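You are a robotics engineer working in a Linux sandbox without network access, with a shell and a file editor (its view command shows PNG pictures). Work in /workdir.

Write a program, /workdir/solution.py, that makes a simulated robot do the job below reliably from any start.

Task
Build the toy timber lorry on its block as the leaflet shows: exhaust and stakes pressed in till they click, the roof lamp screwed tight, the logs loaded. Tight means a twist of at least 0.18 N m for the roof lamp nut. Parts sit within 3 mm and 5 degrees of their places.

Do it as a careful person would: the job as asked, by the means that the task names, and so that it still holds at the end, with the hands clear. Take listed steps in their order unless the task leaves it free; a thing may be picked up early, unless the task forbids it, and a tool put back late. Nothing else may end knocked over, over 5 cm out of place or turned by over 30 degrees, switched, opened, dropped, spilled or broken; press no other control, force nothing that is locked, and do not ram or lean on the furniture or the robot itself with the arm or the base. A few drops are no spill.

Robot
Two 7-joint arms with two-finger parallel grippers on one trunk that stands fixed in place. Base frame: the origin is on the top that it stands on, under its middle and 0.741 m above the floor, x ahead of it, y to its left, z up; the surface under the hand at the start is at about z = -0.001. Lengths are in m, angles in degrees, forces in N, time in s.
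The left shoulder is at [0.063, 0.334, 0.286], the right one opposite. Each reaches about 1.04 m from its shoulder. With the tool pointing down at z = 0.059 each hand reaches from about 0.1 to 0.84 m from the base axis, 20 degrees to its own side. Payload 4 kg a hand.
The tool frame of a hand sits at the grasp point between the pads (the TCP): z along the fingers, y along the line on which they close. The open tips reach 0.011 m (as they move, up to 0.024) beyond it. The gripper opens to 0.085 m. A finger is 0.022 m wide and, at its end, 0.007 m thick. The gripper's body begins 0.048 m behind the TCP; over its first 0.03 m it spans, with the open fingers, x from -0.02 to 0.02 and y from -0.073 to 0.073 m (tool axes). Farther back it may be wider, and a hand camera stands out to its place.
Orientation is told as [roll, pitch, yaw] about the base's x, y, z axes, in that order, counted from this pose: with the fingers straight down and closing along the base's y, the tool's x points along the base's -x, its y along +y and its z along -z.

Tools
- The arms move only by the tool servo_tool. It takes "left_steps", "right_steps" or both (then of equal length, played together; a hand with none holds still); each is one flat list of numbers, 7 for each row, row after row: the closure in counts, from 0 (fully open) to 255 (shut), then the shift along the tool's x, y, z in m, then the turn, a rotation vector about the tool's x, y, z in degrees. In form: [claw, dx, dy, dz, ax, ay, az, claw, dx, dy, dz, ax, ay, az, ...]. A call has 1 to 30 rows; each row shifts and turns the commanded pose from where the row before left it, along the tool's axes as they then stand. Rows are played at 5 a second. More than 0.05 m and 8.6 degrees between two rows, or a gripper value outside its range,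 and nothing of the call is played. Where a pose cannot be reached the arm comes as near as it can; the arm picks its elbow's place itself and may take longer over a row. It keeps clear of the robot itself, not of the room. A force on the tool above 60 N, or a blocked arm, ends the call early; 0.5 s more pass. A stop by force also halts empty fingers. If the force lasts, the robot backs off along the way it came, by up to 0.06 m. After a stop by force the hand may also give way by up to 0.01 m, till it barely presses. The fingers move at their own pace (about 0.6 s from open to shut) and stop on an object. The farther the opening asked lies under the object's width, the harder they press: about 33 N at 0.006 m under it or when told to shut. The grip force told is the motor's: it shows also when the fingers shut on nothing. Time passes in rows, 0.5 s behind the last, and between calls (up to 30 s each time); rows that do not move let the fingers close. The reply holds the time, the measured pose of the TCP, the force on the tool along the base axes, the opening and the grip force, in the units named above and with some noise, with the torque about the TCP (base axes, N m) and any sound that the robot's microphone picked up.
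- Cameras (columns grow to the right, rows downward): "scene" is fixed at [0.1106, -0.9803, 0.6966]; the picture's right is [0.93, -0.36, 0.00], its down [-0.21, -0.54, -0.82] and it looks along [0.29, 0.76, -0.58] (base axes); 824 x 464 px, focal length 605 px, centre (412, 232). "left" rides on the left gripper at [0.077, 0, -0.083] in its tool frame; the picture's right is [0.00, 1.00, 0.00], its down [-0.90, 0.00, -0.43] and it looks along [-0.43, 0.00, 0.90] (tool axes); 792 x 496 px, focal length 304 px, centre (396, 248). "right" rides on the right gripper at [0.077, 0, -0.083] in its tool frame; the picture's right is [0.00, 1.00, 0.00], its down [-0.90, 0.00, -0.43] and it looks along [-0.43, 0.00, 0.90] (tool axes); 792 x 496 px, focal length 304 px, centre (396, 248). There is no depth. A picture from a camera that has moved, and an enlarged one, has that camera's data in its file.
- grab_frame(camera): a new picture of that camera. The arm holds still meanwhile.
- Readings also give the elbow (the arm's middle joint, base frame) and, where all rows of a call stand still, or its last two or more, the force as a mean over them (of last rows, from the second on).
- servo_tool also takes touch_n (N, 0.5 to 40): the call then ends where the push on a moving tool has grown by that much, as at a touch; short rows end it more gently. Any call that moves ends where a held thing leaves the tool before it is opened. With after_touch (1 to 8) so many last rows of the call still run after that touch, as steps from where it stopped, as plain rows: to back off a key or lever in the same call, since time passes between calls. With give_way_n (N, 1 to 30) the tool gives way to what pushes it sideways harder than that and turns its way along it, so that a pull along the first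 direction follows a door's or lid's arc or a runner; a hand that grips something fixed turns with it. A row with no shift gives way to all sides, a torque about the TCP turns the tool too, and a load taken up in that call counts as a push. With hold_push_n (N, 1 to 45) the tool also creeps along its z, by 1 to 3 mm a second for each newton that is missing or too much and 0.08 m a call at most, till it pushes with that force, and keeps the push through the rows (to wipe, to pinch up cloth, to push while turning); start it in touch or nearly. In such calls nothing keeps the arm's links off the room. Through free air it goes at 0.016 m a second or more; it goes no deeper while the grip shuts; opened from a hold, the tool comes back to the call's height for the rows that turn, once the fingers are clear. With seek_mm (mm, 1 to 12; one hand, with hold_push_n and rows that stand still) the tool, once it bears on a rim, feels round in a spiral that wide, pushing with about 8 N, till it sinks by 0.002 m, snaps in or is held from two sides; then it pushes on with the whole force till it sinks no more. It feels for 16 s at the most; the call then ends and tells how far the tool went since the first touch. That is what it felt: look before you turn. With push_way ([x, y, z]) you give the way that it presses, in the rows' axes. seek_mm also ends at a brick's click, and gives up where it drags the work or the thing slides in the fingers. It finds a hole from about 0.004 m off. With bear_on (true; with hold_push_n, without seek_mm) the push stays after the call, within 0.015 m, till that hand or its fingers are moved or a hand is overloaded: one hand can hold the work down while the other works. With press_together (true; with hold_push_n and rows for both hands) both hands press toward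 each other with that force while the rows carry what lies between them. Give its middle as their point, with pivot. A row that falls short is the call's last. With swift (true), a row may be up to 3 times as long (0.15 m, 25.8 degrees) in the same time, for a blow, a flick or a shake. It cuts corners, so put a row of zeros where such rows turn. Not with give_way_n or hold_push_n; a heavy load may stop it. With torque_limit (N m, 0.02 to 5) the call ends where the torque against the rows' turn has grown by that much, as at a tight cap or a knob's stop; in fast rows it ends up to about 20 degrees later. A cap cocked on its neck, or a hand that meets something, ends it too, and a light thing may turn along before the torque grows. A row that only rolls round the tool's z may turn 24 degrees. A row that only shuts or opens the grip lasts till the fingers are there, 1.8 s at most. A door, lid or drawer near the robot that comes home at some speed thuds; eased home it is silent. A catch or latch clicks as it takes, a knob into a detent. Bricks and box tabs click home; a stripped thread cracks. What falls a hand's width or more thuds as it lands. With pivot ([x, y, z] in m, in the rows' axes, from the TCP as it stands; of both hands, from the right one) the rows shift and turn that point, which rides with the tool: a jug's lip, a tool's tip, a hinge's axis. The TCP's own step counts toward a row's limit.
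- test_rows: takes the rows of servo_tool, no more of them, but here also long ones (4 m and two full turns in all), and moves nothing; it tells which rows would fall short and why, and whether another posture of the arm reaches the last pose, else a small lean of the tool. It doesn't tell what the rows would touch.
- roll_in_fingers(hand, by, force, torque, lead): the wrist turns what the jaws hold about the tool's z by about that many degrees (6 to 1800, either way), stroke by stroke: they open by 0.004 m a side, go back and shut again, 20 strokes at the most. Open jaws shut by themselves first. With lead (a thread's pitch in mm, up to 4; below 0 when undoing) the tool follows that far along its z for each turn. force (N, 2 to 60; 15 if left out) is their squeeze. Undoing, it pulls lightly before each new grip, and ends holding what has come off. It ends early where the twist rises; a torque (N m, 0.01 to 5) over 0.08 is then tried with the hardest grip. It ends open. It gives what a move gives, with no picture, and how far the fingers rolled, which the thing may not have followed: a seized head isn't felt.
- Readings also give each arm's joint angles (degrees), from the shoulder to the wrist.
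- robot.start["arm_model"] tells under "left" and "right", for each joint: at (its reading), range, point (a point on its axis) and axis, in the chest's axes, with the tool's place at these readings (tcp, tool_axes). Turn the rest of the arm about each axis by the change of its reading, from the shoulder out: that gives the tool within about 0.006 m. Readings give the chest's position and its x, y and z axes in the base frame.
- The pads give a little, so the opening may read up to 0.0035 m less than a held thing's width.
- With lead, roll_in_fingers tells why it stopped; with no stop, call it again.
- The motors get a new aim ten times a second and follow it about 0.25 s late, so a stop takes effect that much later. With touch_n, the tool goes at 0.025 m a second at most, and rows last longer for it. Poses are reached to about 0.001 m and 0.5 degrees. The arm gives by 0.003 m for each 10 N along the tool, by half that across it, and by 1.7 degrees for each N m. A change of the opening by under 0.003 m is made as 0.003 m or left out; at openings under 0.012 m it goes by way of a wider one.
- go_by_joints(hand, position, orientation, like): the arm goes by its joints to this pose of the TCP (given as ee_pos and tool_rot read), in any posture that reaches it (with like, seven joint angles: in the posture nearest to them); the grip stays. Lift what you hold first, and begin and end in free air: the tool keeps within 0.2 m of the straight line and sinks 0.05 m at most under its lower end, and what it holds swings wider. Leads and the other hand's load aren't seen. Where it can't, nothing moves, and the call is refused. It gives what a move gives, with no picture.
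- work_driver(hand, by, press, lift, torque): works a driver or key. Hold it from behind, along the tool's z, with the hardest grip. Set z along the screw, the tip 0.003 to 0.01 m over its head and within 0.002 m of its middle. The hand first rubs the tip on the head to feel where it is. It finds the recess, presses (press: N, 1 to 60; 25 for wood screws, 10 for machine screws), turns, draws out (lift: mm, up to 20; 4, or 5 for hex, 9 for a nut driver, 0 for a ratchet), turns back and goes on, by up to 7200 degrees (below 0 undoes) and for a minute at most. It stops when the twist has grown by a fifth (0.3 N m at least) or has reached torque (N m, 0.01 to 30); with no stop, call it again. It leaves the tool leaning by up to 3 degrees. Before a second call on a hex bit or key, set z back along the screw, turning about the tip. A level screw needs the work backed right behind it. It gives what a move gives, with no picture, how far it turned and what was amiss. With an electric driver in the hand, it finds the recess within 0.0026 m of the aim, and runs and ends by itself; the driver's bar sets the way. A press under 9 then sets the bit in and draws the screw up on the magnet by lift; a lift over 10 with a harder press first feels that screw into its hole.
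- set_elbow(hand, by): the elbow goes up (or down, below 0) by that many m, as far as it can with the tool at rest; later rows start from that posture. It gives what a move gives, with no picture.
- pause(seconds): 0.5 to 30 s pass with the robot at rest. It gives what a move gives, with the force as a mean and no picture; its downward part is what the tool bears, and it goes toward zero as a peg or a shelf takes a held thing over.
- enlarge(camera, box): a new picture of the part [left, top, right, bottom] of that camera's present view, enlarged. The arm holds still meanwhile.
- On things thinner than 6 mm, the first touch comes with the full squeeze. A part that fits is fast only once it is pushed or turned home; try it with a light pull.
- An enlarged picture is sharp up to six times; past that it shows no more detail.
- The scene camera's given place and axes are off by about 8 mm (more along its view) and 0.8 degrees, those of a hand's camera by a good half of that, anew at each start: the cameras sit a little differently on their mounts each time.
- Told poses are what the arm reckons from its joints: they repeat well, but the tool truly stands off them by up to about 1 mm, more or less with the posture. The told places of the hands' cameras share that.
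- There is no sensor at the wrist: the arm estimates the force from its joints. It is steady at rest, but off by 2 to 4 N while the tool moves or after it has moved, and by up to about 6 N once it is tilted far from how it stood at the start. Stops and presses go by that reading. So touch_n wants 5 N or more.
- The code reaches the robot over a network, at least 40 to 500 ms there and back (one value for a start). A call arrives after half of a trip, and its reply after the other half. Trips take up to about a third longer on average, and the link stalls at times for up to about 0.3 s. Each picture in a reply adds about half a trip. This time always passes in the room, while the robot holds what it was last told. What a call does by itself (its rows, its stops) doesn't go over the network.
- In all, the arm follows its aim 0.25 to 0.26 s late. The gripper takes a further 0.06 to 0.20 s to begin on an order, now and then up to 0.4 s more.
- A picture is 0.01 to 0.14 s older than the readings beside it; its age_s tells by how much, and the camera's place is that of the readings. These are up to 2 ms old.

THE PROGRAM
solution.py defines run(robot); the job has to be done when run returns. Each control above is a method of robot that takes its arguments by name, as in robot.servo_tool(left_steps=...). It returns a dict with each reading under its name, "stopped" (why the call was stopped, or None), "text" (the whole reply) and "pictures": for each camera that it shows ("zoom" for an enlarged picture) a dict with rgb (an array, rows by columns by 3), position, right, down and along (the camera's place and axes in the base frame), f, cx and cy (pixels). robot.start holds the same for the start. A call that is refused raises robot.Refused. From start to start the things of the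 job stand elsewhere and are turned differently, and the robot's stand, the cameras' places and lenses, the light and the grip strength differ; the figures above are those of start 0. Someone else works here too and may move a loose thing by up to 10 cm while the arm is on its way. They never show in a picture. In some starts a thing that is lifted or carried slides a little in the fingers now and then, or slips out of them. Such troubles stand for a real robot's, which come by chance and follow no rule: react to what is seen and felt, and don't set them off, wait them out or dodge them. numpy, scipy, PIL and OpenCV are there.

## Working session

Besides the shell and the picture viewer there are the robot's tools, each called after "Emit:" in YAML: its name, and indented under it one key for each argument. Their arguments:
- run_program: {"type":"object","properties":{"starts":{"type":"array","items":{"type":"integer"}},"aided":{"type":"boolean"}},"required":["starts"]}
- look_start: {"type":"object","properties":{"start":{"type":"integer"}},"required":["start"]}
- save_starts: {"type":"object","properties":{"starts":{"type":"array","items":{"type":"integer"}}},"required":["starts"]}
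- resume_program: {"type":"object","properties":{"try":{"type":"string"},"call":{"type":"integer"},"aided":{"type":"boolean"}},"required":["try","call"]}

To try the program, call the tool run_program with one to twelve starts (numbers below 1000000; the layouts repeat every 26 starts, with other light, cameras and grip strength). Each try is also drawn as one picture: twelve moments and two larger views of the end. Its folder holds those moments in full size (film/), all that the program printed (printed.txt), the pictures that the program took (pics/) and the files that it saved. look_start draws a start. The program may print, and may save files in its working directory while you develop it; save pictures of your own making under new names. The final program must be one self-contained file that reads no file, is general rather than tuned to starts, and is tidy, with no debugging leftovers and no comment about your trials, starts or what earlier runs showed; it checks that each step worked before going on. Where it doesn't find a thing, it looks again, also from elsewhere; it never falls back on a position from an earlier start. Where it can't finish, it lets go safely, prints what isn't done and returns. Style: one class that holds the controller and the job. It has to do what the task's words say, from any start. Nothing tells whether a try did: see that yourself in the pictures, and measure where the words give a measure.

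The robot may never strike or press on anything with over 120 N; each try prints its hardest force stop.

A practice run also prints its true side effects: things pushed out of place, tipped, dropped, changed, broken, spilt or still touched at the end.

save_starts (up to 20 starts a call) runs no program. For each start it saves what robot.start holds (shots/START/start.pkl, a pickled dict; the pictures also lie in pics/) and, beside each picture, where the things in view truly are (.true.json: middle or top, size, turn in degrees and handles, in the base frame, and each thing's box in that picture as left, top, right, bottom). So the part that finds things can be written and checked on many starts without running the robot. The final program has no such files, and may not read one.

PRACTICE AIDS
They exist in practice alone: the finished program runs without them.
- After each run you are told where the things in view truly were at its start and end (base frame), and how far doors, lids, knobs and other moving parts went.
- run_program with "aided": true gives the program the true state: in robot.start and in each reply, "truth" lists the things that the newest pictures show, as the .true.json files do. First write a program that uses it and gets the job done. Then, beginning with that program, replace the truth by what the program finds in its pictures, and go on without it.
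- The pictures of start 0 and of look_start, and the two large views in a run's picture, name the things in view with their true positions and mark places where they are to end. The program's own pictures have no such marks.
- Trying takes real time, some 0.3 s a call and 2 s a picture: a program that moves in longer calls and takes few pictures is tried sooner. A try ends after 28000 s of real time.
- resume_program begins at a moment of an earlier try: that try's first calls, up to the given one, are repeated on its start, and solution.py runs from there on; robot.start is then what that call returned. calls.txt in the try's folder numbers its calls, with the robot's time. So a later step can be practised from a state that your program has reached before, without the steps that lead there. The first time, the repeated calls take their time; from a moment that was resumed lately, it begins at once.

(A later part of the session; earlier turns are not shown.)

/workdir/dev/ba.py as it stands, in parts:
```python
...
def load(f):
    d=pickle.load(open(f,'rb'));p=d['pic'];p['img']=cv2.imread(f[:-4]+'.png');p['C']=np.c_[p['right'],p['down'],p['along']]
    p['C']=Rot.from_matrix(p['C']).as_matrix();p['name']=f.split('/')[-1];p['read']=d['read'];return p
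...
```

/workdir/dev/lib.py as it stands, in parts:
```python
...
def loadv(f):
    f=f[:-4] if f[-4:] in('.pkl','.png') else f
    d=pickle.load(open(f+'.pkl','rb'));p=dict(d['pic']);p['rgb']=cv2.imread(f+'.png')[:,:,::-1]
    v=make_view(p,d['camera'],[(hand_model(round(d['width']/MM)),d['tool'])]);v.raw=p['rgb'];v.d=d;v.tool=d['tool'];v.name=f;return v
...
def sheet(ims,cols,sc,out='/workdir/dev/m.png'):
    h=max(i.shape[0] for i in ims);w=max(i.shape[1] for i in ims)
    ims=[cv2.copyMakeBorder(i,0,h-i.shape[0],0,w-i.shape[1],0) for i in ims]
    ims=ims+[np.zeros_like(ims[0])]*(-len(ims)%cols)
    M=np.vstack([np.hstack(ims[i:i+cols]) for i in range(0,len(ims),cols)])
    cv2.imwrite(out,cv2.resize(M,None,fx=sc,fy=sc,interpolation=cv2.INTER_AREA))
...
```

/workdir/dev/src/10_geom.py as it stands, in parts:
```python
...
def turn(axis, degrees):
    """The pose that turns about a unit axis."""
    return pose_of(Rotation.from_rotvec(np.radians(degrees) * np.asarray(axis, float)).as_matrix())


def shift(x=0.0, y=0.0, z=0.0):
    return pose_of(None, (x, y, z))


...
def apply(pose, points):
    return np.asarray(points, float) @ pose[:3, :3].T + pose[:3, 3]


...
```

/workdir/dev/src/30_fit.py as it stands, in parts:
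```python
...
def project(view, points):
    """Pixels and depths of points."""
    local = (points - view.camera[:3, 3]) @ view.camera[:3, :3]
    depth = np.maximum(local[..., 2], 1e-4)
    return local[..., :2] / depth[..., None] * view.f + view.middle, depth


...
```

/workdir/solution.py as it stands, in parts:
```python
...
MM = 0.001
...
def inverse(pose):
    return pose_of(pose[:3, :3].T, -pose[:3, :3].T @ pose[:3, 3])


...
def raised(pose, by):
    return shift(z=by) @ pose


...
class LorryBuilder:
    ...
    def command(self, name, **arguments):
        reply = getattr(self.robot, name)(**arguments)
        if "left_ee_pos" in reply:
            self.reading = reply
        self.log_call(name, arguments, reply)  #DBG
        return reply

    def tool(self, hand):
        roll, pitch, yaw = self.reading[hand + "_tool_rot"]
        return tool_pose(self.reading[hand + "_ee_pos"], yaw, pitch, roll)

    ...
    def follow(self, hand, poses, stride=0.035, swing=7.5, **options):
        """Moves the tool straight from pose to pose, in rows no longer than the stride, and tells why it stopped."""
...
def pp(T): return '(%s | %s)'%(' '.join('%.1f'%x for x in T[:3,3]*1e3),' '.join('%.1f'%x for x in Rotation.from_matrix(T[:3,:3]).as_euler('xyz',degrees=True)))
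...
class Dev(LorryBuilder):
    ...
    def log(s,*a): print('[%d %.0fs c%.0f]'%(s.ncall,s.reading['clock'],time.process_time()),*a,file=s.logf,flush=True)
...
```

View /workdir/runs/012_start2/film.png

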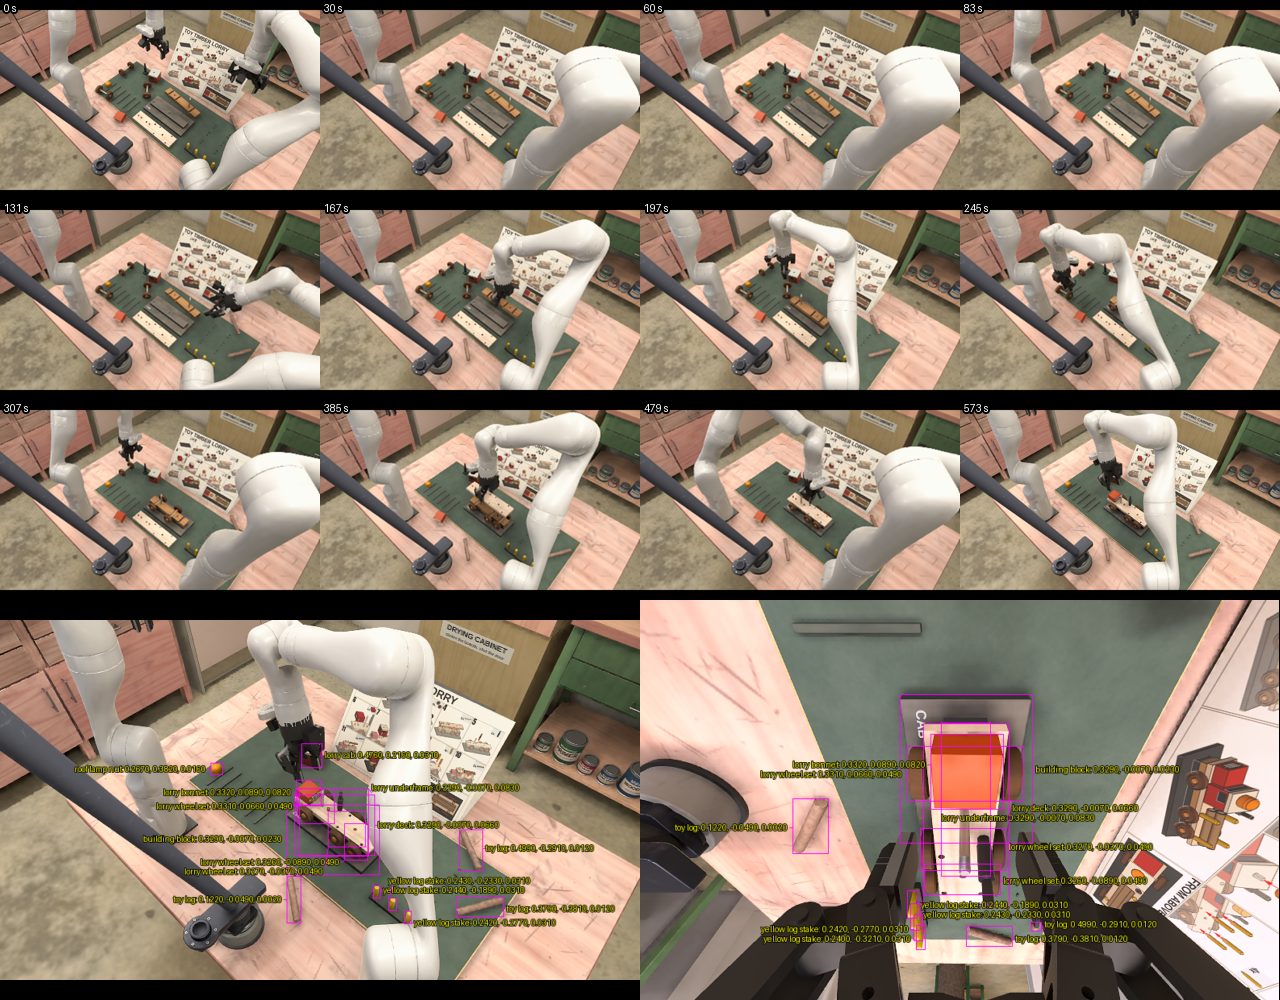

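```bash
cd /workdir; grep -v '^\(left\|right\|chest\)' runs/012_start2/log.txt | cut -c1-360 | sed -n 151,200p; ls runs/012_start2/*.png | wc -l; cat dev/mont.py; cat dev/t14.py; sed -n 205,240p runs/012_start2/calls.txt | cut -c1-200
```

```text
[266 466s c39] in hand exhaust (0.3 -0.0 -0.4 | 0.1 -0.1 -0.0) 0.72
[266 466s c39] lorry (-0.2 -0.3 0.5 | 0.1 0.1 0.1) 0.87
[266 466s c39] host deck (-0.1 -0.0 52.1 | -0.0 0.1 0.0) 0.92
[268 469s c39]   over (0.3 -0.2 -0.9 | 0.0 -0.2 -0.1) [0.0, -0.3, 0.4]
[269 471s c39]   > servo_tool | stopped in row 9 (left hand): the force on the tool changed by as much as was asked; the commanded pose now lies on the row's line, as far along as the tool got | 
[269 471s c39]   down (-0.1 -0.5 -7.8 | -0.1 -0.2 -0.1) [0.2, 0.0, 1.4] [0.21, 0.18, 0.11]
[273 475s c39] in hand exhaust (-0.4 -0.0 0.6 | 0.1 0.2 -0.0) 0.70
[273 475s c39] lorry (0.1 0.3 -0.4 | 0.0 -0.0 -0.0) 0.89
[273 475s c39] host deck (-0.1 -0.1 52.2 | 0.0 0.0 0.0) 0.91
[277 479s c39] in hand exhaust (-0.1 -0.1 -0.0 | 0.2 -0.0 0.0) 0.76
[277 479s c39] lorry (-0.3 -0.1 0.4 | 0.0 0.0 0.0) 0.87
[277 479s c39] host deck (-0.0 -0.0 52.1 | -0.0 0.1 0.0) 0.93
[279 482s c39]   over (-0.8 -0.7 -0.1 | -0.1 -0.1 -0.2) [0.6, -0.9, 0.9]
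[280 484s c39]   > servo_tool | stopped in row 9 (left hand): the force on the tool changed by as much as was asked; the commanded pose now lies on the row's line, as far along as the tool got | 
[280 484s c39]   down (-0.2 0.1 -7.5 | 0.3 0.1 -0.2) [1.4, -0.5, 1.5] [0.2, 0.27, 0.01]
[284 488s c39] in hand exhaust (0.6 -0.0 -0.6 | -0.1 -0.4 0.0) 0.72
[284 488s c39] lorry (0.4 0.0 -0.3 | 0.0 -0.1 -0.1) 0.89
[284 488s c39] host deck (-0.1 -0.1 52.1 | -0.0 0.0 -0.0) 0.92
[288 492s c39] in hand exhaust (-0.1 0.1 0.0 | -0.3 0.0 0.0) 0.79
[288 492s c39] lorry (-0.2 -0.1 0.4 | 0.0 0.0 0.0) 0.87
[288 492s c39] host deck (-0.0 -0.0 52.1 | -0.0 0.1 0.0) 0.93
[290 495s c39]   over (-0.1 -0.0 -0.9 | -0.1 0.2 0.2) [1.2, 0.6, 0.4]
[291 497s c39]   > servo_tool | stopped in row 8 (left hand): the force on the tool changed by as much as was asked; the commanded pose now lies on the row's line, as far along as the tool got | 
[291 497s c39]   down (-0.4 -0.4 -7.9 | -0.1 0.1 0.1) [-0.5, 0.0, 1.0] [0.17, 0.18, 0.09]
[293 500s c39]   press 15 (348.6 -1.6 122.9 | -179.9 -0.1 -111.2) [0.1, 3.6, 15.1] clock: 500.5
[294 503s c40]   press 30 (348.0 -1.5 101.4 | -179.9 0.2 -111.4) [-2.7, 4.3, 23.2] clock: 502.8
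heard: snap
[295 505s c40]   press 45 (348.5 -2.7 92.1 | 180.0 0.0 -111.5) [-4.8, 6.6, 44.7] clock: 505.1
[300 511s c40] PLACED exhaust (0.9 -0.4 -1.2 | -0.5 0.3 -0.0) 0.91
[300 511s c40] === STEP ('bonnet', 'deck', (96, 0, 64), 9)
[300 511s c40] plan bonnet right 2.6 grip (-4.5 0.0 30.9 | 180.0 -15.0 0.0) pick (160.6 169.1 26.2 | -179.8 -0.1 -168.3) put (332.2 84.1 98.8 | -179.4 -15.0 88.3) 58
[307 533s c40] refit bonnet (164.0 169.3 -1.2 | -0.2 -15.4 11.6) share 0.90 colour 0.89 [92, 70, 69, 46] err [ 0.1 -0.3 -0.6] yaw 180 tilt 16
[307 533s c40] plan bonnet right 1.6 grip (4.5 0.0 30.9 | 180.0 15.0 0.0) pick (160.2 168.6 29.8 | 179.9 -0.4 11.6) put (332.4 93.1 98.8 | -179.4 15.0 88.6) 58
[311 542s c40] refit bonnet (164.1 169.3 -1.9 | -0.1 -15.4 11.6) share 0.77 colour 0.83 [114] err [ 0.2 -0.3 -1.3] yaw 180 tilt 16
[311 542s c40] plan bonnet right 1.6 grip (4.5 0.0 30.9 | 180.0 15.0 0.0) pick (160.3 168.6 29.1 | 179.9 -0.4 11.6) put (332.4 93.1 98.8 | -179.4 15.0 88.6) 58
[315 549s c40] gripped bonnet width 44.5 of 43.9 off (0.4 -0.1 -0.2 | -0.1 -0.2 -0.1) 30.7
[320 557s c41] in hand bonnet (0.3 0.0 0.2 | -0.3 -0.5 0.7) 0.61
[320 557s c41] lorry (0.2 0.9 -0.8 | 0.1 0.1 -0.0) 0.86
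[320 557s c41] host deck (0.2 -0.1 52.1 | 0.0 -0.1 -0.0) 0.89
[324 562s c41] in hand bonnet (0.1 -0.1 -0.2 | -0.1 0.1 -0.0) 0.61
[324 562s c41] lorry (-0.4 -0.4 -0.7 | -0.1 -0.0 -0.1) 0.85
[324 562s c41] host deck (0.4 -0.1 52.2 | -0.0 -0.2 -0.0) 0.88
[326 565s c41]   over (0.7 -0.0 0.2 | 0.3 0.1 0.3) [0.4, 0.6, 1.8]
[327 568s c41]   down (-0.4 -0.4 0.4 | -0.2 -0.3 0.4) [0.3, -0.9, 4.5] [0.15, 0.21, 0.09]
[332 573s c41] PLACED bonnet (-0.1 0.4 -0.4 | -0.4 0.1 -0.4) 0.59
[332 573s c41] === STEP ('cab', 'deck', (45.5, 0, 64), 65)
[332 573s c41] Traceback (most recent call last):
  File "solution.py", line 1611, in run
    try: b.build()
         ~~~~~~~^^
60
import sys, cv2, numpy as np
out=sys.argv[1]; cols=int(sys.argv[2]); sc=float(sys.argv[3]); fs=sys.argv[4:]
ims=[cv2.imread(f) for f in fs]
ims=[cv2.resize(i,None,fx=sc,fy=sc,interpolation=cv2.INTER_AREA if sc<1 else cv2.INTER_CUBIC) for i in ims]
h=max(i.shape[0] for i in ims); w=max(i.shape[1] for i in ims)
rows=(len(ims)+cols-1)//cols
M=np.zeros((rows*h,cols*w,3),np.uint8)
for k,i in enumerate(ims):
    i=i.copy(); cv2.putText(i,fs[k][-28:],(3,12),0,0.4,(255,0,0),1)
    M[k//cols*h:k//cols*h+i.shape[0],k%cols*w:k%cols*w+i.shape[1]]=i
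cv2.imwrite(out,M)
from lib import *
def test(run,s,verbose=False):
    V=survey_views(run);TT=[truth_pose(t) for t in run_truth(run,s) if t['name'] in NAMES];t0=time.time()
    B=fit_board(locate_board(V)[0],V).pose;L=fit_leaflet(B,V).pose
    floor=[(TABLE,raised(B,-.01)),(BOARD,B)];others=[(STAND,np.eye(4)),(LEAFLET,L),(BOARD,B)]
    for v in V: note_backdrop(v,B,others)
    c=apply(B,corners([-.62,-.42,0],[.55,.45,0]));xs,ys=[np.arange(c[:,i].min(),c[:,i].max(),.003) for i in(0,1)]
    spots=grid(xs,ys,[0]);spots[:,2]=np.minimum(top_of(floor,spots),B[2,3]);spots=spots.reshape(len(xs),len(ys),3)
    out=[]
    for k,n in COUNTS.items():
        t=time.time();F=detect(k,n,V,spots,others);o=k[:4]+':'
        for f in F:
            sh=SHAPES[k];e=[(np.linalg.norm(apply(f.pose,sh.centre)-apply(T,sh.centre))*1e3,T) for kk,T in TT if kk==k]
            if not e: o+=' (%.2f,%.2f)?'%(f.share,f.colour)
            else:
                d,T=min(e,key=lambda x:x[0]);ang=offset(f.pose,T)[1] if k not in SPINS else angle_between(f.pose[:3,:3]@SPINS[k],T[:3,:3]@SPINS[k])
                if k in('log','wheel set'): ang=min(ang,180-ang)
                o+=' %.2f,%.2f'%(f.share,f.colour)+('' if d<6 and ang<16 else ' BAD(%.0f,%.0f)'%(d,ang))
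            others.append((sh,f.pose))
        if len(F)<n: o+=' MISSING'
        out.append(o+' %.0fs'%(time.time()-t))
    print(s,'%.0fs'%(time.time()-t0),' | '.join(out),flush=True)
if __name__=='__main__':
  for r in sys.argv[1:]: test('../runs/'+r,int(r.split('start')[1]))
205 380.8 s servo_tool
206 382.1 s pause
207 382.2 s enlarge
208 383.7 s servo_tool
209 384.6 s servo_tool
210 387.3 s servo_tool
211 389.1 s servo_tool
212 390.7 s servo_tool
213 392.0 s pause
214 392.2 s enlarge
215 393.9 s servo_tool
216 394.9 s servo_tool
217 396.2 s pause
218 396.4 s enlarge
219 397.7 s servo_tool
220 398.5 s servo_tool
221 401.1 s servo_tool
222 403.0 s servo_tool
223 404.5 s servo_tool
224 405.7 s pause
225 405.9 s enlarge
226 407.6 s servo_tool
227 408.5 s servo_tool
228 409.7 s pause
229 409.9 s enlarge
230 411.4 s servo_tool
231 412.3 s servo_tool
232 414.9 s servo_tool
233 417.4 s servo_tool
234 418.9 s servo_tool
235 420.4 s servo_tool
236 421.7 s servo_tool
237 422.9 s pause
238 423.1 s enlarge
239 424.4 s servo_tool
240 431.7 s servo_tool
```

```bash
cd /workdir/runs/012_start2; python - <<'E'
import pickle,glob
for f in sorted(glob.glob('v*.pkl')):
    d=pickle.load(open(f,'rb'));print(f[:4],round(d['read']['clock']),end=' | ')
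E
python ../../dev/mont.py ../../dev/m.png 2 0.9 v033.png v035.png v038.png v039.png
```

```text
v000 44 | v001 61 | v002 67 | v003 71 | v004 76 | v005 96 | v006 126 | v007 132 | v008 146 | v009 151 | v010 168 | v011 172 | v012 183 | v013 190 | v014 194 | v015 199 | v016 202 | v017 216 | v018 221 | v019 232 | v020 239 | v021 243 | v022 260 | v023 264 | v024 268 | v025 272 | v026 283 | v027 301 | v028 304 | v029 320 | v030 325 | v031 336 | v032 357 | v033 363 | v034 378 | v035 382 | v036 392 | v037 396 | v038 406 | v039 410 | v040 423 | v041 438 | v042 441 | v043 446 | v044 449 | v045 462 | v046 466 | v047 475 | v048 479 | v049 488 | v050 492 | v051 511 | v052 533 | v053 542 | v054 557 | v055 562 | v056 573 | 
```

View /workdir/dev/m.png

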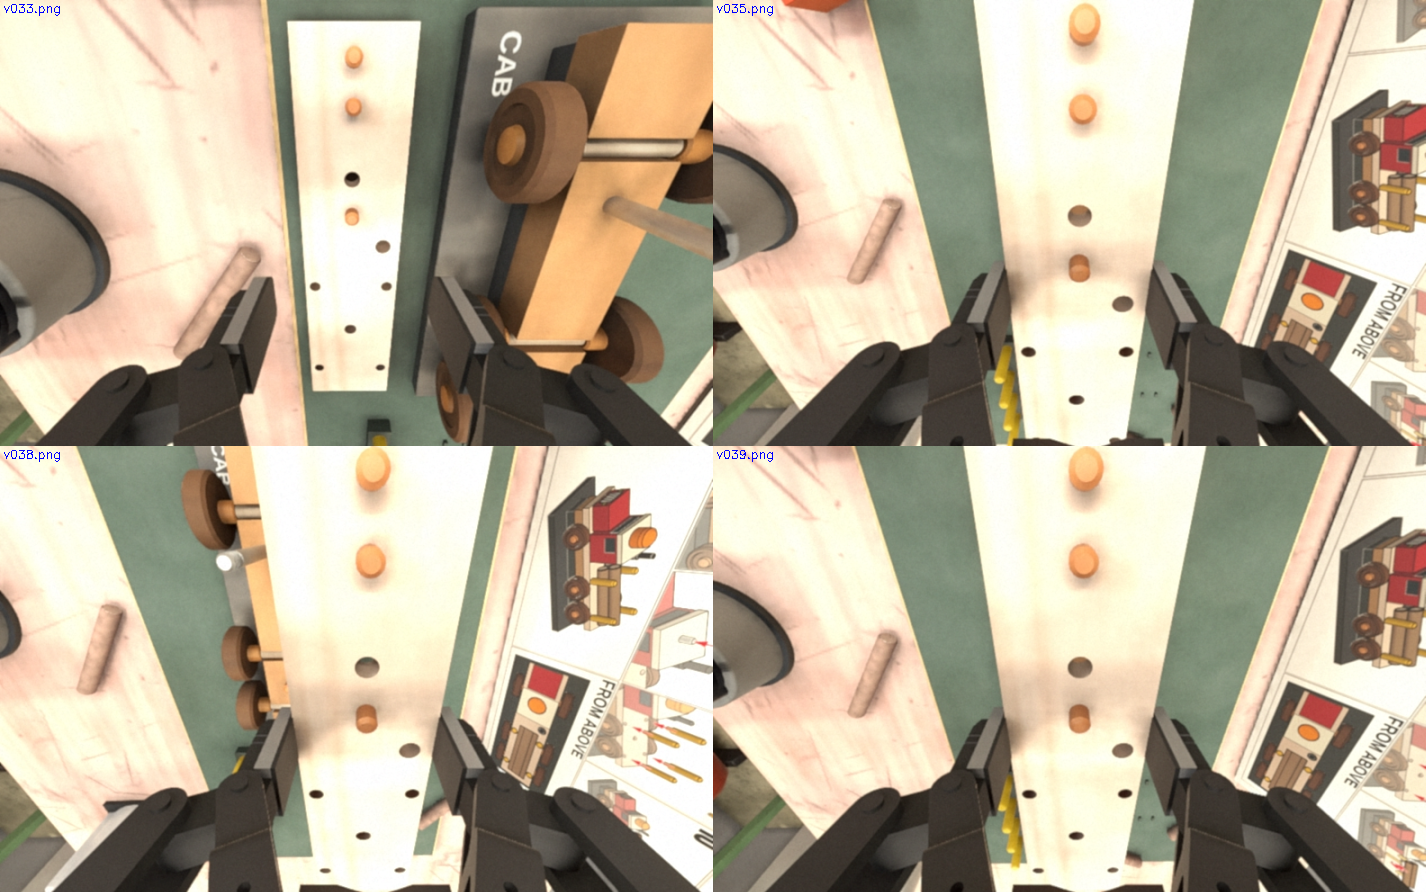

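```bash
cd /workdir/dev; cat > t20.py <<'E'
from lib import *
R='../runs/012_start2/'
B=shift(.329,-.007,.0035)@turn(Z,88.4)
ims=[]
for n in (8,9,10,11,12,17,30,34,38,40,45,51,54,56):
    v=loadv(R+'v%03d'%n)
    P=B if n>11 else None
    if n in(8,9): P=shift(.434,-.012,.0035-.03)@turn(Z,-98.1)
    if P is None: continue
    p,dep=project(v,apply(P,[[.05,0,.120]]));p=p[0];r=int(0.022*v.f/dep[0])
    if not(0<p[0]<792 and 0<p[1]<496): continue
    im=cv2.getRectSubPix(np.ascontiguousarray(v.raw[:,:,::-1]),(2*r,2*r),tuple(map(float,p)))
    im=cv2.resize(im,(330,330),interpolation=cv2.INTER_CUBIC);cv2.putText(im,str(n),(3,14),0,.5,(255,0,0));ims.append(im)
sheet(ims,4,1)
E
python t20.py
```

```text
(no output)
```

View /workdir/dev/m.png

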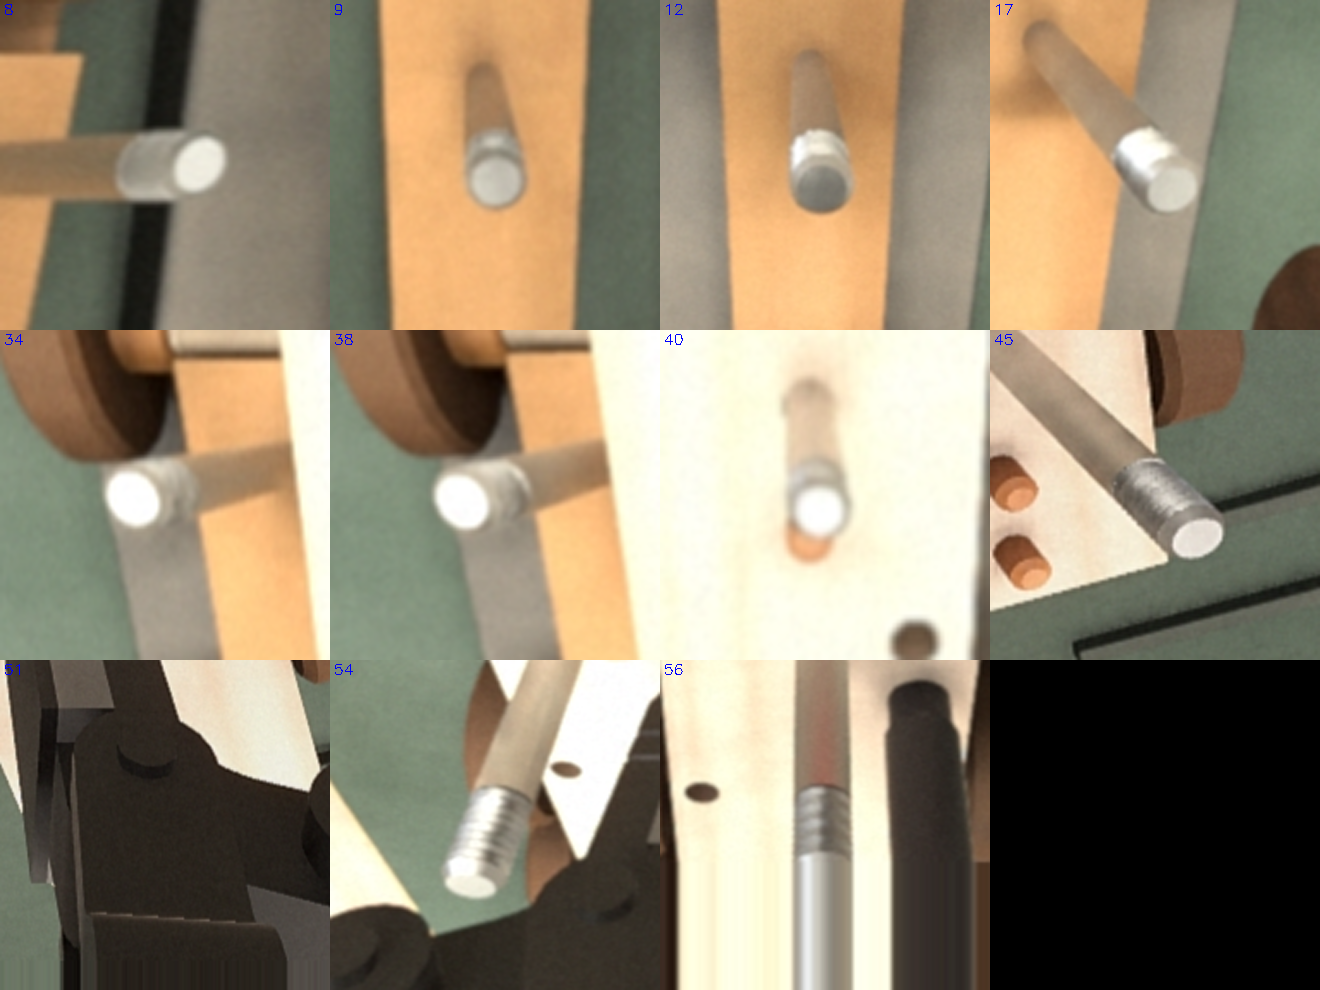

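```bash
cd /workdir/dev; cat > src/exp.py <<'E'

class Exp(Dev):
    def __init__(s,robot):
        s.logf=open('log.txt','w');s.nview=0;s.ncall=0;s.truth={};s.robot=robot;s.reading=robot.start;s.claws=dict(left=255,right=255);s.held=None
    def st(s,tag,h):
        r=s.reading;s.log(tag,pp(s.tool(h)),r[h+'_contact_force'],r.get(h+'_mean force'),r[h+'_ft_torque'],r[h+'_width'],'|',r['stopped'],'|',' '.join(l for l in r['text'].split('\n') if not l.startswith(('left','right','chest','clock')))[:300])
    def log_call(s,*a): s.ncall+=1
    def pic(s,h,name):
        p=s.command('enlarge',camera=h,box=[172,150,620,430])['pictures']['zoom'];cv2.imwrite(name+'.png',p['rgb'][:,:,::-1])
def run(robot):
    b=Exp(robot)
    try: experiment(b)
    except Exception:
        import traceback;b.log(traceback.format_exc());print('CRASH')
E
cat > src/e1.py <<'E'
def experiment(b):
    h='right';T=b.tool(h);b.st('start',h)
    # T is 81 above the seat; shoulder near 65
    for k,(dx,dy) in enumerate([(0,0),(.6,0),(-.6,0),(0,.6),(0,-.6),(.6,.6),(-.6,-.6),(.6,-.6),(-.6,.6)]):
        G=T@shift(dx*MM,dy*MM,0)
        b.follow(h,[raised(G,-.013)],.003);b.follow(h,[raised(G,-.013)],.003);b.follow(h,[raised(G,-.013)],.003)
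        b.st('over %s %s'%(dx,dy),h)
        b.follow(h,[raised(G,-.0185)],.0007);b.command('pause',seconds=.5)
        b.log('    rel',pp(inverse(T)@b.tool(h)),b.reading[h+'_contact_force'],b.reading[h+'_ft_torque'])
E
cat > exp.sh <<'E'
#!/bin/bash
cd /workdir/dev/src; cat [0-9]*.py exp.py $1.py > ../../solution.py
E
chmod +x exp.sh; ./exp.sh e1
```

```text
(no output)
```

Emit:
resume_program:
  try: "012_start2"
  call: 209
  aided: true

```text
start 2: the program ran to its end; ended at 444 s after 45 calls; force stops 0; side effects: tlorry deck is still touched; picture: runs/013_start2/film.png
truly, at the start (base frame, m): building block middle [0.329, -0.007, 0.023], turned -92.0 degrees; lorry underframe middle [0.434, -0.012, 0.053], turned 82.0 degrees; lorry wheel set middle [0.371, 0.177, 0.027], turned -50.0 degrees; lorry wheel set middle [0.412, 0.382, 0.027], turned -86.0 degrees; lorry wheel set middle [0.208, 0.341, 0.027], turned -174.0 degrees; lorry deck middle [0.222, -0.004, 0.014], turned -92.0 degrees; lorry bonnet middle [0.161, 0.169, 0.013], turned 12.0 degrees; lorry cab middle [0.476, 0.216, 0.031], turned -73.0 degrees; toy log middle [0.379, -0.381, 0.012], turned -33.0 degrees; toy log middle [0.122, -0.049, 0.002], turned 52.0 degrees; toy log middle [0.499, -0.291, 0.012], turned -130.0 degrees; roof lamp nut middle [0.267, 0.382, 0.016], turned -30.0 degrees; yellow log stake middle [0.244, -0.189, 0.031], turned -92.0 degrees; yellow log stake middle [0.243, -0.233, 0.031], turned -92.0 degrees; yellow log stake middle [0.242, -0.277, 0.031], turned -92.0 degrees; yellow log stake middle [0.24, -0.321, 0.031], turned -92.0 degrees
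truly, at the end (base frame, m): building block middle [0.329, -0.007, 0.023], turned -92.0 degrees; lorry underframe middle [0.329, -0.007, 0.083], turned -92.0 degrees; lorry wheel set middle [0.331, 0.066, 0.049], turned -92.0 degrees; lorry wheel set middle [0.326, -0.089, 0.049], turned -92.0 degrees; lorry wheel set middle [0.327, -0.037, 0.049], turned -92.0 degrees; lorry deck middle [0.329, -0.007, 0.129], turned -92.0 degrees; lorry bonnet middle [0.161, 0.169, 0.013], turned 12.0 degrees; lorry cab middle [0.476, 0.216, 0.031], turned -73.0 degrees; toy log middle [0.379, -0.381, 0.012], turned -33.0 degrees; toy log middle [0.122, -0.049, 0.002], turned 52.0 degrees; toy log middle [0.499, -0.291, 0.012], turned -130.0 degrees; roof lamp nut middle [0.267, 0.382, 0.016], turned -30.0 degrees; yellow log stake middle [0.244, -0.189, 0.031], turned -92.0 degrees; yellow log stake middle [0.243, -0.233, 0.031], turned -92.0 degrees; yellow log stake middle [0.242, -0.277, 0.031], turned -92.0 degrees; yellow log stake middle [0.24, -0.321, 0.031], turned -92.0 degrees
```

```bash
cd /workdir; cat runs/013_start2/log.txt
```

```text
[0 385s c1] start (328.6 9.9 159.1 | 179.9 -0.1 88.1) [-0.5, 0.3, 2.0] None [-0.11, -0.03, 0.13] 0.0579 | None | 
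[3 388s c1] over 0 0 (329.4 10.0 146.9 | 179.9 -0.1 88.1) [0.9, -0.2, 0.8] None [-0.07, 0.06, 0.02] 0.0579 | None | 
[5 392s c1]     rel (0.4 -0.0 16.5 | -0.1 0.2 -0.1) [0.2, -2.8, 7.1] [0.44, 0.33, 0.17]
[8 395s c1] over 0.6 0 (328.7 10.3 146.2 | 179.9 0.0 88.1) [0.4, -1.8, 0.1] None [0.02, 0.03, -0.15] 0.0579 | None | 
[10 399s c1]     rel (0.4 0.2 16.7 | 0.0 0.1 0.0) [1.9, -0.3, 3.8] [0.1, 0.45, 0.08]
[13 402s c1] over -0.6 0 (329.0 9.6 145.8 | 179.9 -0.1 88.1) [0.7, -0.1, -1.0] None [0.15, 0.18, 0.11] 0.0579 | None | 
[15 405s c1]     rel (-0.7 -0.0 18.2 | 0.0 0.0 0.0) [0.5, 0.5, 0.8] [0.14, 0.22, 0.01]
[18 408s c1] over 0 0.6 (328.6 10.3 146.5 | 179.9 -0.1 87.6) [0.1, -1.2, -0.6] None [0.16, 0.14, 0.06] 0.0579 | None | 
[20 412s c1]     rel (-0.1 0.9 19.2 | 0.0 0.0 -0.1) [1.5, 1.2, 2.8] [0.04, 0.3, 0.13]
[23 415s c1] over 0 -0.6 (328.2 9.9 146.3 | 179.9 -0.1 88.2) [1.3, 0.7, -0.4] None [-0.11, 0.15, 0.03] 0.0579 | None | 
[25 418s c1]     rel (-0.0 -0.3 17.0 | -0.1 0.3 -0.1) [0.4, -0.2, 5.4] [-0.03, 0.04, 0.11]
[28 421s c1] over 0.6 0.6 (329.0 10.5 146.6 | 179.6 0.1 88.3) [1.7, -2.5, -0.9] None [0.17, 0.4, 0.13] 0.0579 | None | 
[30 425s c1]     rel (0.8 0.1 16.6 | 0.0 -0.1 -0.3) [-0.6, -2.5, 6.1] [0.29, 0.12, 0.13]
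[33 428s c1] over -0.6 -0.6 (327.5 9.5 145.3 | 179.7 0.2 87.8) [0.1, -1.8, 0.8] None [0.37, -0.03, 0.08] 0.0579 | None | 
[35 431s c1]     rel (-1.0 0.1 18.1 | 0.1 0.2 -0.1) [-0.9, 1.0, -1.0] [-0.02, -0.07, 0.2]
[38 434s c1] over 0.6 -0.6 (328.0 10.7 146.0 | -179.7 0.1 88.1) [2.2, -0.4, 0.9] None [0.07, 0.3, -0.06] 0.0579 | None | 
[40 437s c1]     rel (0.5 -0.2 16.6 | 0.0 0.4 0.0) [0.6, -1.5, 5.3] [0.25, 0.17, 0.27]
[43 440s c1] over -0.6 0.6 (329.0 8.6 146.5 | 180.0 0.1 88.1) [1.0, 1.0, 0.0] None [0.09, 0.49, 0.11] 0.0579 | None | 
[45 444s c1]     rel (-0.7 0.4 19.5 | 0.1 0.1 0.2) [-0.1, 0.0, 0.7] [0.15, 0.07, 0.15]
```

```bash
cd /workdir/dev; cat > src/e1.py <<'E'
def experiment(b):
    h='right';T=b.tool(h);b.st('start',h);b.pic(h,'a')
    for k,(dx,dy) in enumerate([(.8,-.3),(1.5,0),(0,-1.5),(-2.5,1),(0,2.5)]):
        G=T@shift(dx*MM,dy*MM,0)
        b.follow(h,[raised(G,-.006)],.003);b.follow(h,[raised(G,-.006)],.003);b.follow(h,[raised(G,-.0145)],.001)
        b.st('over %s %s'%(dx,dy),h);b.log('    rel',pp(inverse(T)@b.tool(h)))
        b.command('servo_tool',right_steps=[255,0,0,0,0,0,0]*3,hold_push_n=5,seek_mm=3)
        b.st('seek',h);b.log('    rel',pp(inverse(T)@b.tool(h)));b.pic(h,'s%d'%k)
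        b.follow(h,[raised(b.tool(h),T[2,3]-.006-b.tool(h)[2,3])],.003)
E
./exp.sh e1
```

```text
(no output)
```

Emit:
resume_program:
  try: "012_start2"
  call: 209

```text
start 2: the program ran to its end; ended at 450 s after 31 calls; force stops 0; side effects: tlorry deck is still touched; picture: runs/014_start2/film.png
truly, at the start (base frame, m): building block middle [0.329, -0.007, 0.023], turned -92.0 degrees; lorry underframe middle [0.434, -0.012, 0.053], turned 82.0 degrees; lorry wheel set middle [0.371, 0.177, 0.027], turned -50.0 degrees; lorry wheel set middle [0.412, 0.382, 0.027], turned -86.0 degrees; lorry wheel set middle [0.208, 0.341, 0.027], turned -174.0 degrees; lorry deck middle [0.222, -0.004, 0.014], turned -92.0 degrees; lorry bonnet middle [0.161, 0.169, 0.013], turned 12.0 degrees; lorry cab middle [0.476, 0.216, 0.031], turned -73.0 degrees; toy log middle [0.379, -0.381, 0.012], turned -33.0 degrees; toy log middle [0.122, -0.049, 0.002], turned 52.0 degrees; toy log middle [0.499, -0.291, 0.012], turned -130.0 degrees; roof lamp nut middle [0.267, 0.382, 0.016], turned -30.0 degrees; yellow log stake middle [0.244, -0.189, 0.031], turned -92.0 degrees; yellow log stake middle [0.243, -0.233, 0.031], turned -92.0 degrees; yellow log stake middle [0.242, -0.277, 0.031], turned -92.0 degrees; yellow log stake middle [0.24, -0.321, 0.031], turned -92.0 degrees
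truly, at the end (base frame, m): building block middle [0.329, -0.007, 0.023], turned -92.0 degrees; lorry underframe middle [0.329, -0.006, 0.083], turned -92.0 degrees; lorry wheel set middle [0.331, 0.066, 0.049], turned -92.0 degrees; lorry wheel set middle [0.326, -0.089, 0.049], turned -92.0 degrees; lorry wheel set middle [0.328, -0.037, 0.049], turned -92.0 degrees; lorry deck middle [0.33, -0.006, 0.138], turned -92.0 degrees; lorry bonnet middle [0.161, 0.169, 0.013], turned 12.0 degrees; lorry cab middle [0.476, 0.216, 0.031], turned -73.0 degrees; toy log middle [0.379, -0.381, 0.012], turned -33.0 degrees; toy log middle [0.122, -0.049, 0.002], turned 52.0 degrees; toy log middle [0.499, -0.291, 0.012], turned -130.0 degrees; roof lamp nut middle [0.267, 0.382, 0.016], turned -30.0 degrees; yellow log stake middle [0.244, -0.189, 0.031], turned -92.0 degrees; yellow log stake middle [0.243, -0.233, 0.031], turned -92.0 degrees; yellow log stake middle [0.242, -0.277, 0.031], turned -92.0 degrees; yellow log stake middle [0.24, -0.321, 0.031], turned -92.0 degrees
```

```bash
cd /workdir; cat runs/014_start2/log.txt
```

```text
[0 385s c0] start (328.6 9.9 159.1 | 179.9 -0.1 88.1) [-0.5, 0.3, 2.0] None [-0.11, -0.03, 0.13] 0.0579 | None | 
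[4 390s c0] over 0.8 -0.3 (328.9 10.1 145.1 | 179.8 -0.2 88.0) [0.1, -2.3, 3.3] None [-0.12, 0.11, 0.13] 0.0579 | None | 
[4 390s c0]     rel (0.2 0.3 14.0 | -0.1 0.1 0.1)
[5 405s c0] seek (330.4 9.7 138.9 | 179.8 -0.1 87.8) [0.6, -0.6, 1.4] [0.28, -1.05, 5.29] [0.12, 0.45, 0.02] 0.0579 | stopped in row 3 (right hand): it sank and bears again, or is held from two sides; the commanded pose is now the measured one | the right tool went since the first touch: [0.002, -0.0007, 0.0002] stopped in row 3 (right hand): it sank and bears again, or is held from two sides; the commanded pose is now the measured one
[5 405s c0]     rel (-0.2 1.8 20.2 | -0.1 -0.0 0.3)
[10 412s c0] over 1.5 0 (329.0 10.9 146.3 | 179.8 -0.4 88.2) [0.3, -0.2, 6.1] None [0.01, 0.32, 0.26] 0.0579 | None | 
[10 412s c0]     rel (1.0 0.3 12.8 | -0.1 0.3 -0.1)
[11 416s c0] seek (329.4 10.1 138.5 | 179.6 0.9 88.2) [3.0, -0.2, 2.6] [0.71, -0.49, 4.89] [0.2, 0.61, 0.11] 0.0579 | stopped in row 3 (right hand): it sank and bears again, or is held from two sides; the commanded pose is now the measured one | the right tool went since the first touch: [0.0004, -0.0008, -0.0077] stopped in row 3 (right hand): it sank and bears again, or is held from two sides; the commanded pose is now the measured one
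[11 416s c0]     rel (0.2 0.8 20.6 | -0.3 -1.0 -0.1)
[16 422s c0] over 0 -1.5 (327.6 9.9 145.0 | -179.8 -0.1 87.7) [0.5, -0.2, 2.2] None [0.14, 0.09, 0.13] 0.0579 | None | 
[16 422s c0]     rel (-0.1 -1.0 14.1 | 0.3 -0.0 0.4)
[17 425s c0] seek (328.1 10.4 138.5 | 180.0 0.4 88.0) [0.6, -0.2, 2.7] [1.08, -0.54, 3.54] [0.02, 0.12, 0.14] 0.0579 | stopped in row 3 (right hand): it sank and bears again, or is held from two sides; the commanded pose is now the measured one | the right tool went since the first touch: [0.0005, 0.0002, -0.0061] stopped in row 3 (right hand): it sank and bears again, or is held from two sides; the commanded pose is now the measured one
[17 425s c0]     rel (0.4 -0.6 20.6 | 0.1 -0.5 0.1)
[22 431s c1] over -2.5 1 (329.5 7.1 145.3 | 180.0 -0.1 88.1) [1.7, 1.2, 1.2] None [-0.12, 0.33, 0.19] 0.0579 | None | 
[22 431s c1]     rel (-2.8 1.0 13.8 | 0.1 0.0 -0.0)
[23 438s c1] seek (328.7 10.7 136.8 | 179.8 -0.8 88.9) [0.2, -1.0, 3.7] [1.28, -0.93, 5.4] [0.16, 0.04, 0.16] 0.0579 | stopped in row 3 (right hand): it sank and bears again, or is held from two sides; the commanded pose is now the measured one | the right tool went since the first touch: [-0.0009, 0.0031, -0.0068] stopped in row 3 (right hand): it sank and bears again, or is held from two sides; the commanded pose is now the measured one
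[23 438s c1]     rel (0.8 0.0 22.3 | -0.1 0.7 -0.8)
[28 445s c1] over 0 2.5 (330.9 9.3 144.8 | 179.8 -0.1 88.0) [1.4, 0.8, 1.4] None [0.0, 0.2, 0.13] 0.0579 | None | 
[28 445s c1]     rel (-0.5 2.3 14.3 | -0.1 -0.0 0.1)
[29 448s c1] seek (330.0 10.3 137.1 | 179.8 -0.3 88.1) [1.0, 0.6, 3.7] [0.14, -0.09, 5.05] [-0.02, 0.27, 0.16] 0.0579 | stopped in row 3 (right hand): it sank and bears again, or is held from two sides; the commanded pose is now the measured one | the right tool went since the first touch: [-0.0011, 0.001, -0.0055] stopped in row 3 (right hand): it sank and bears again, or is held from two sides; the commanded pose is now the measured one
[29 448s c1]     rel (0.4 1.3 22.0 | -0.1 0.2 0.0)
```

```bash
cd /workdir/runs/014_start2; python ../../dev/mont.py ../../dev/m.png 3 0.55 a.png s0.png s1.png s2.png s3.png s4.png
```

```text
(no output)
```

View /workdir/dev/m.png

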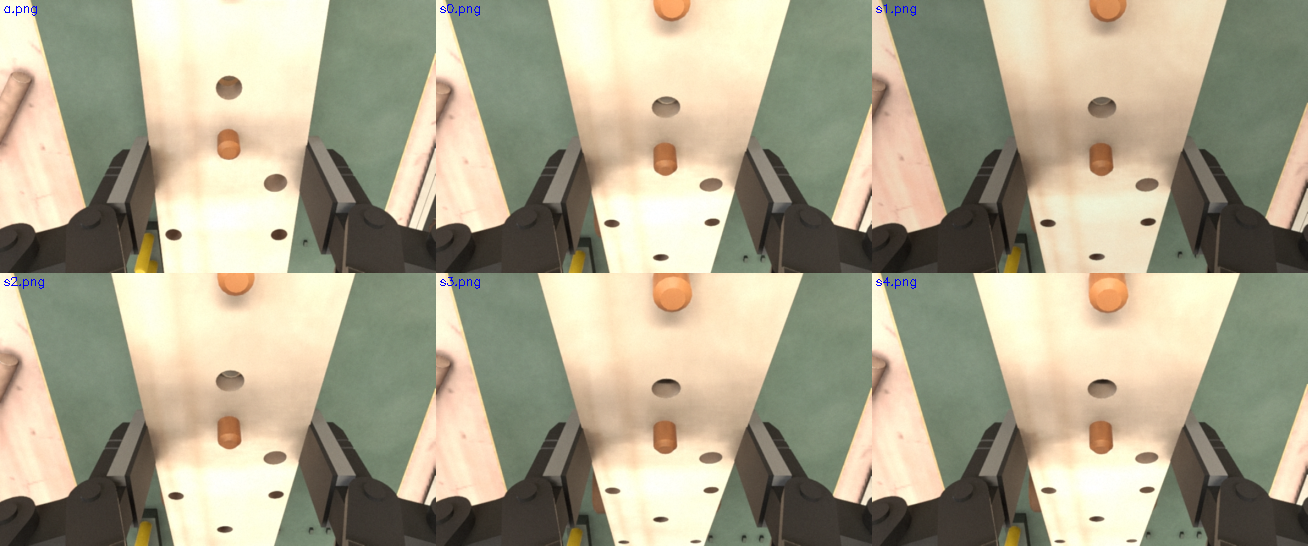

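```bash
cd /workdir/runs/012_start2; python ../../dev/mont.py ../../dev/m.png 3 0.6 v051.png v052.png v053.png v054.png v055.png v056.png; cd ../../dev; python t14.py 012_start2
```

```text
2 23s bloc: 0.96,0.91 2s | deck: 0.92,0.81 2s | unde: 0.85,0.73 2s | cab: MISSING 8s | bonn: 0.89,0.91 1s | whee: 0.81,0.76 0.79,0.72 0.77,0.70 1s | log: 0.93,0.89 0.82,0.88 0.55,0.82 BAD(14,4) 1s | nut: 0.96,0.71 3s | stak: 0.97,0.88 0.97,0.85 0.96,0.84 0.89,0.76 1s | exha: (0.87,0.78)? 1s
```

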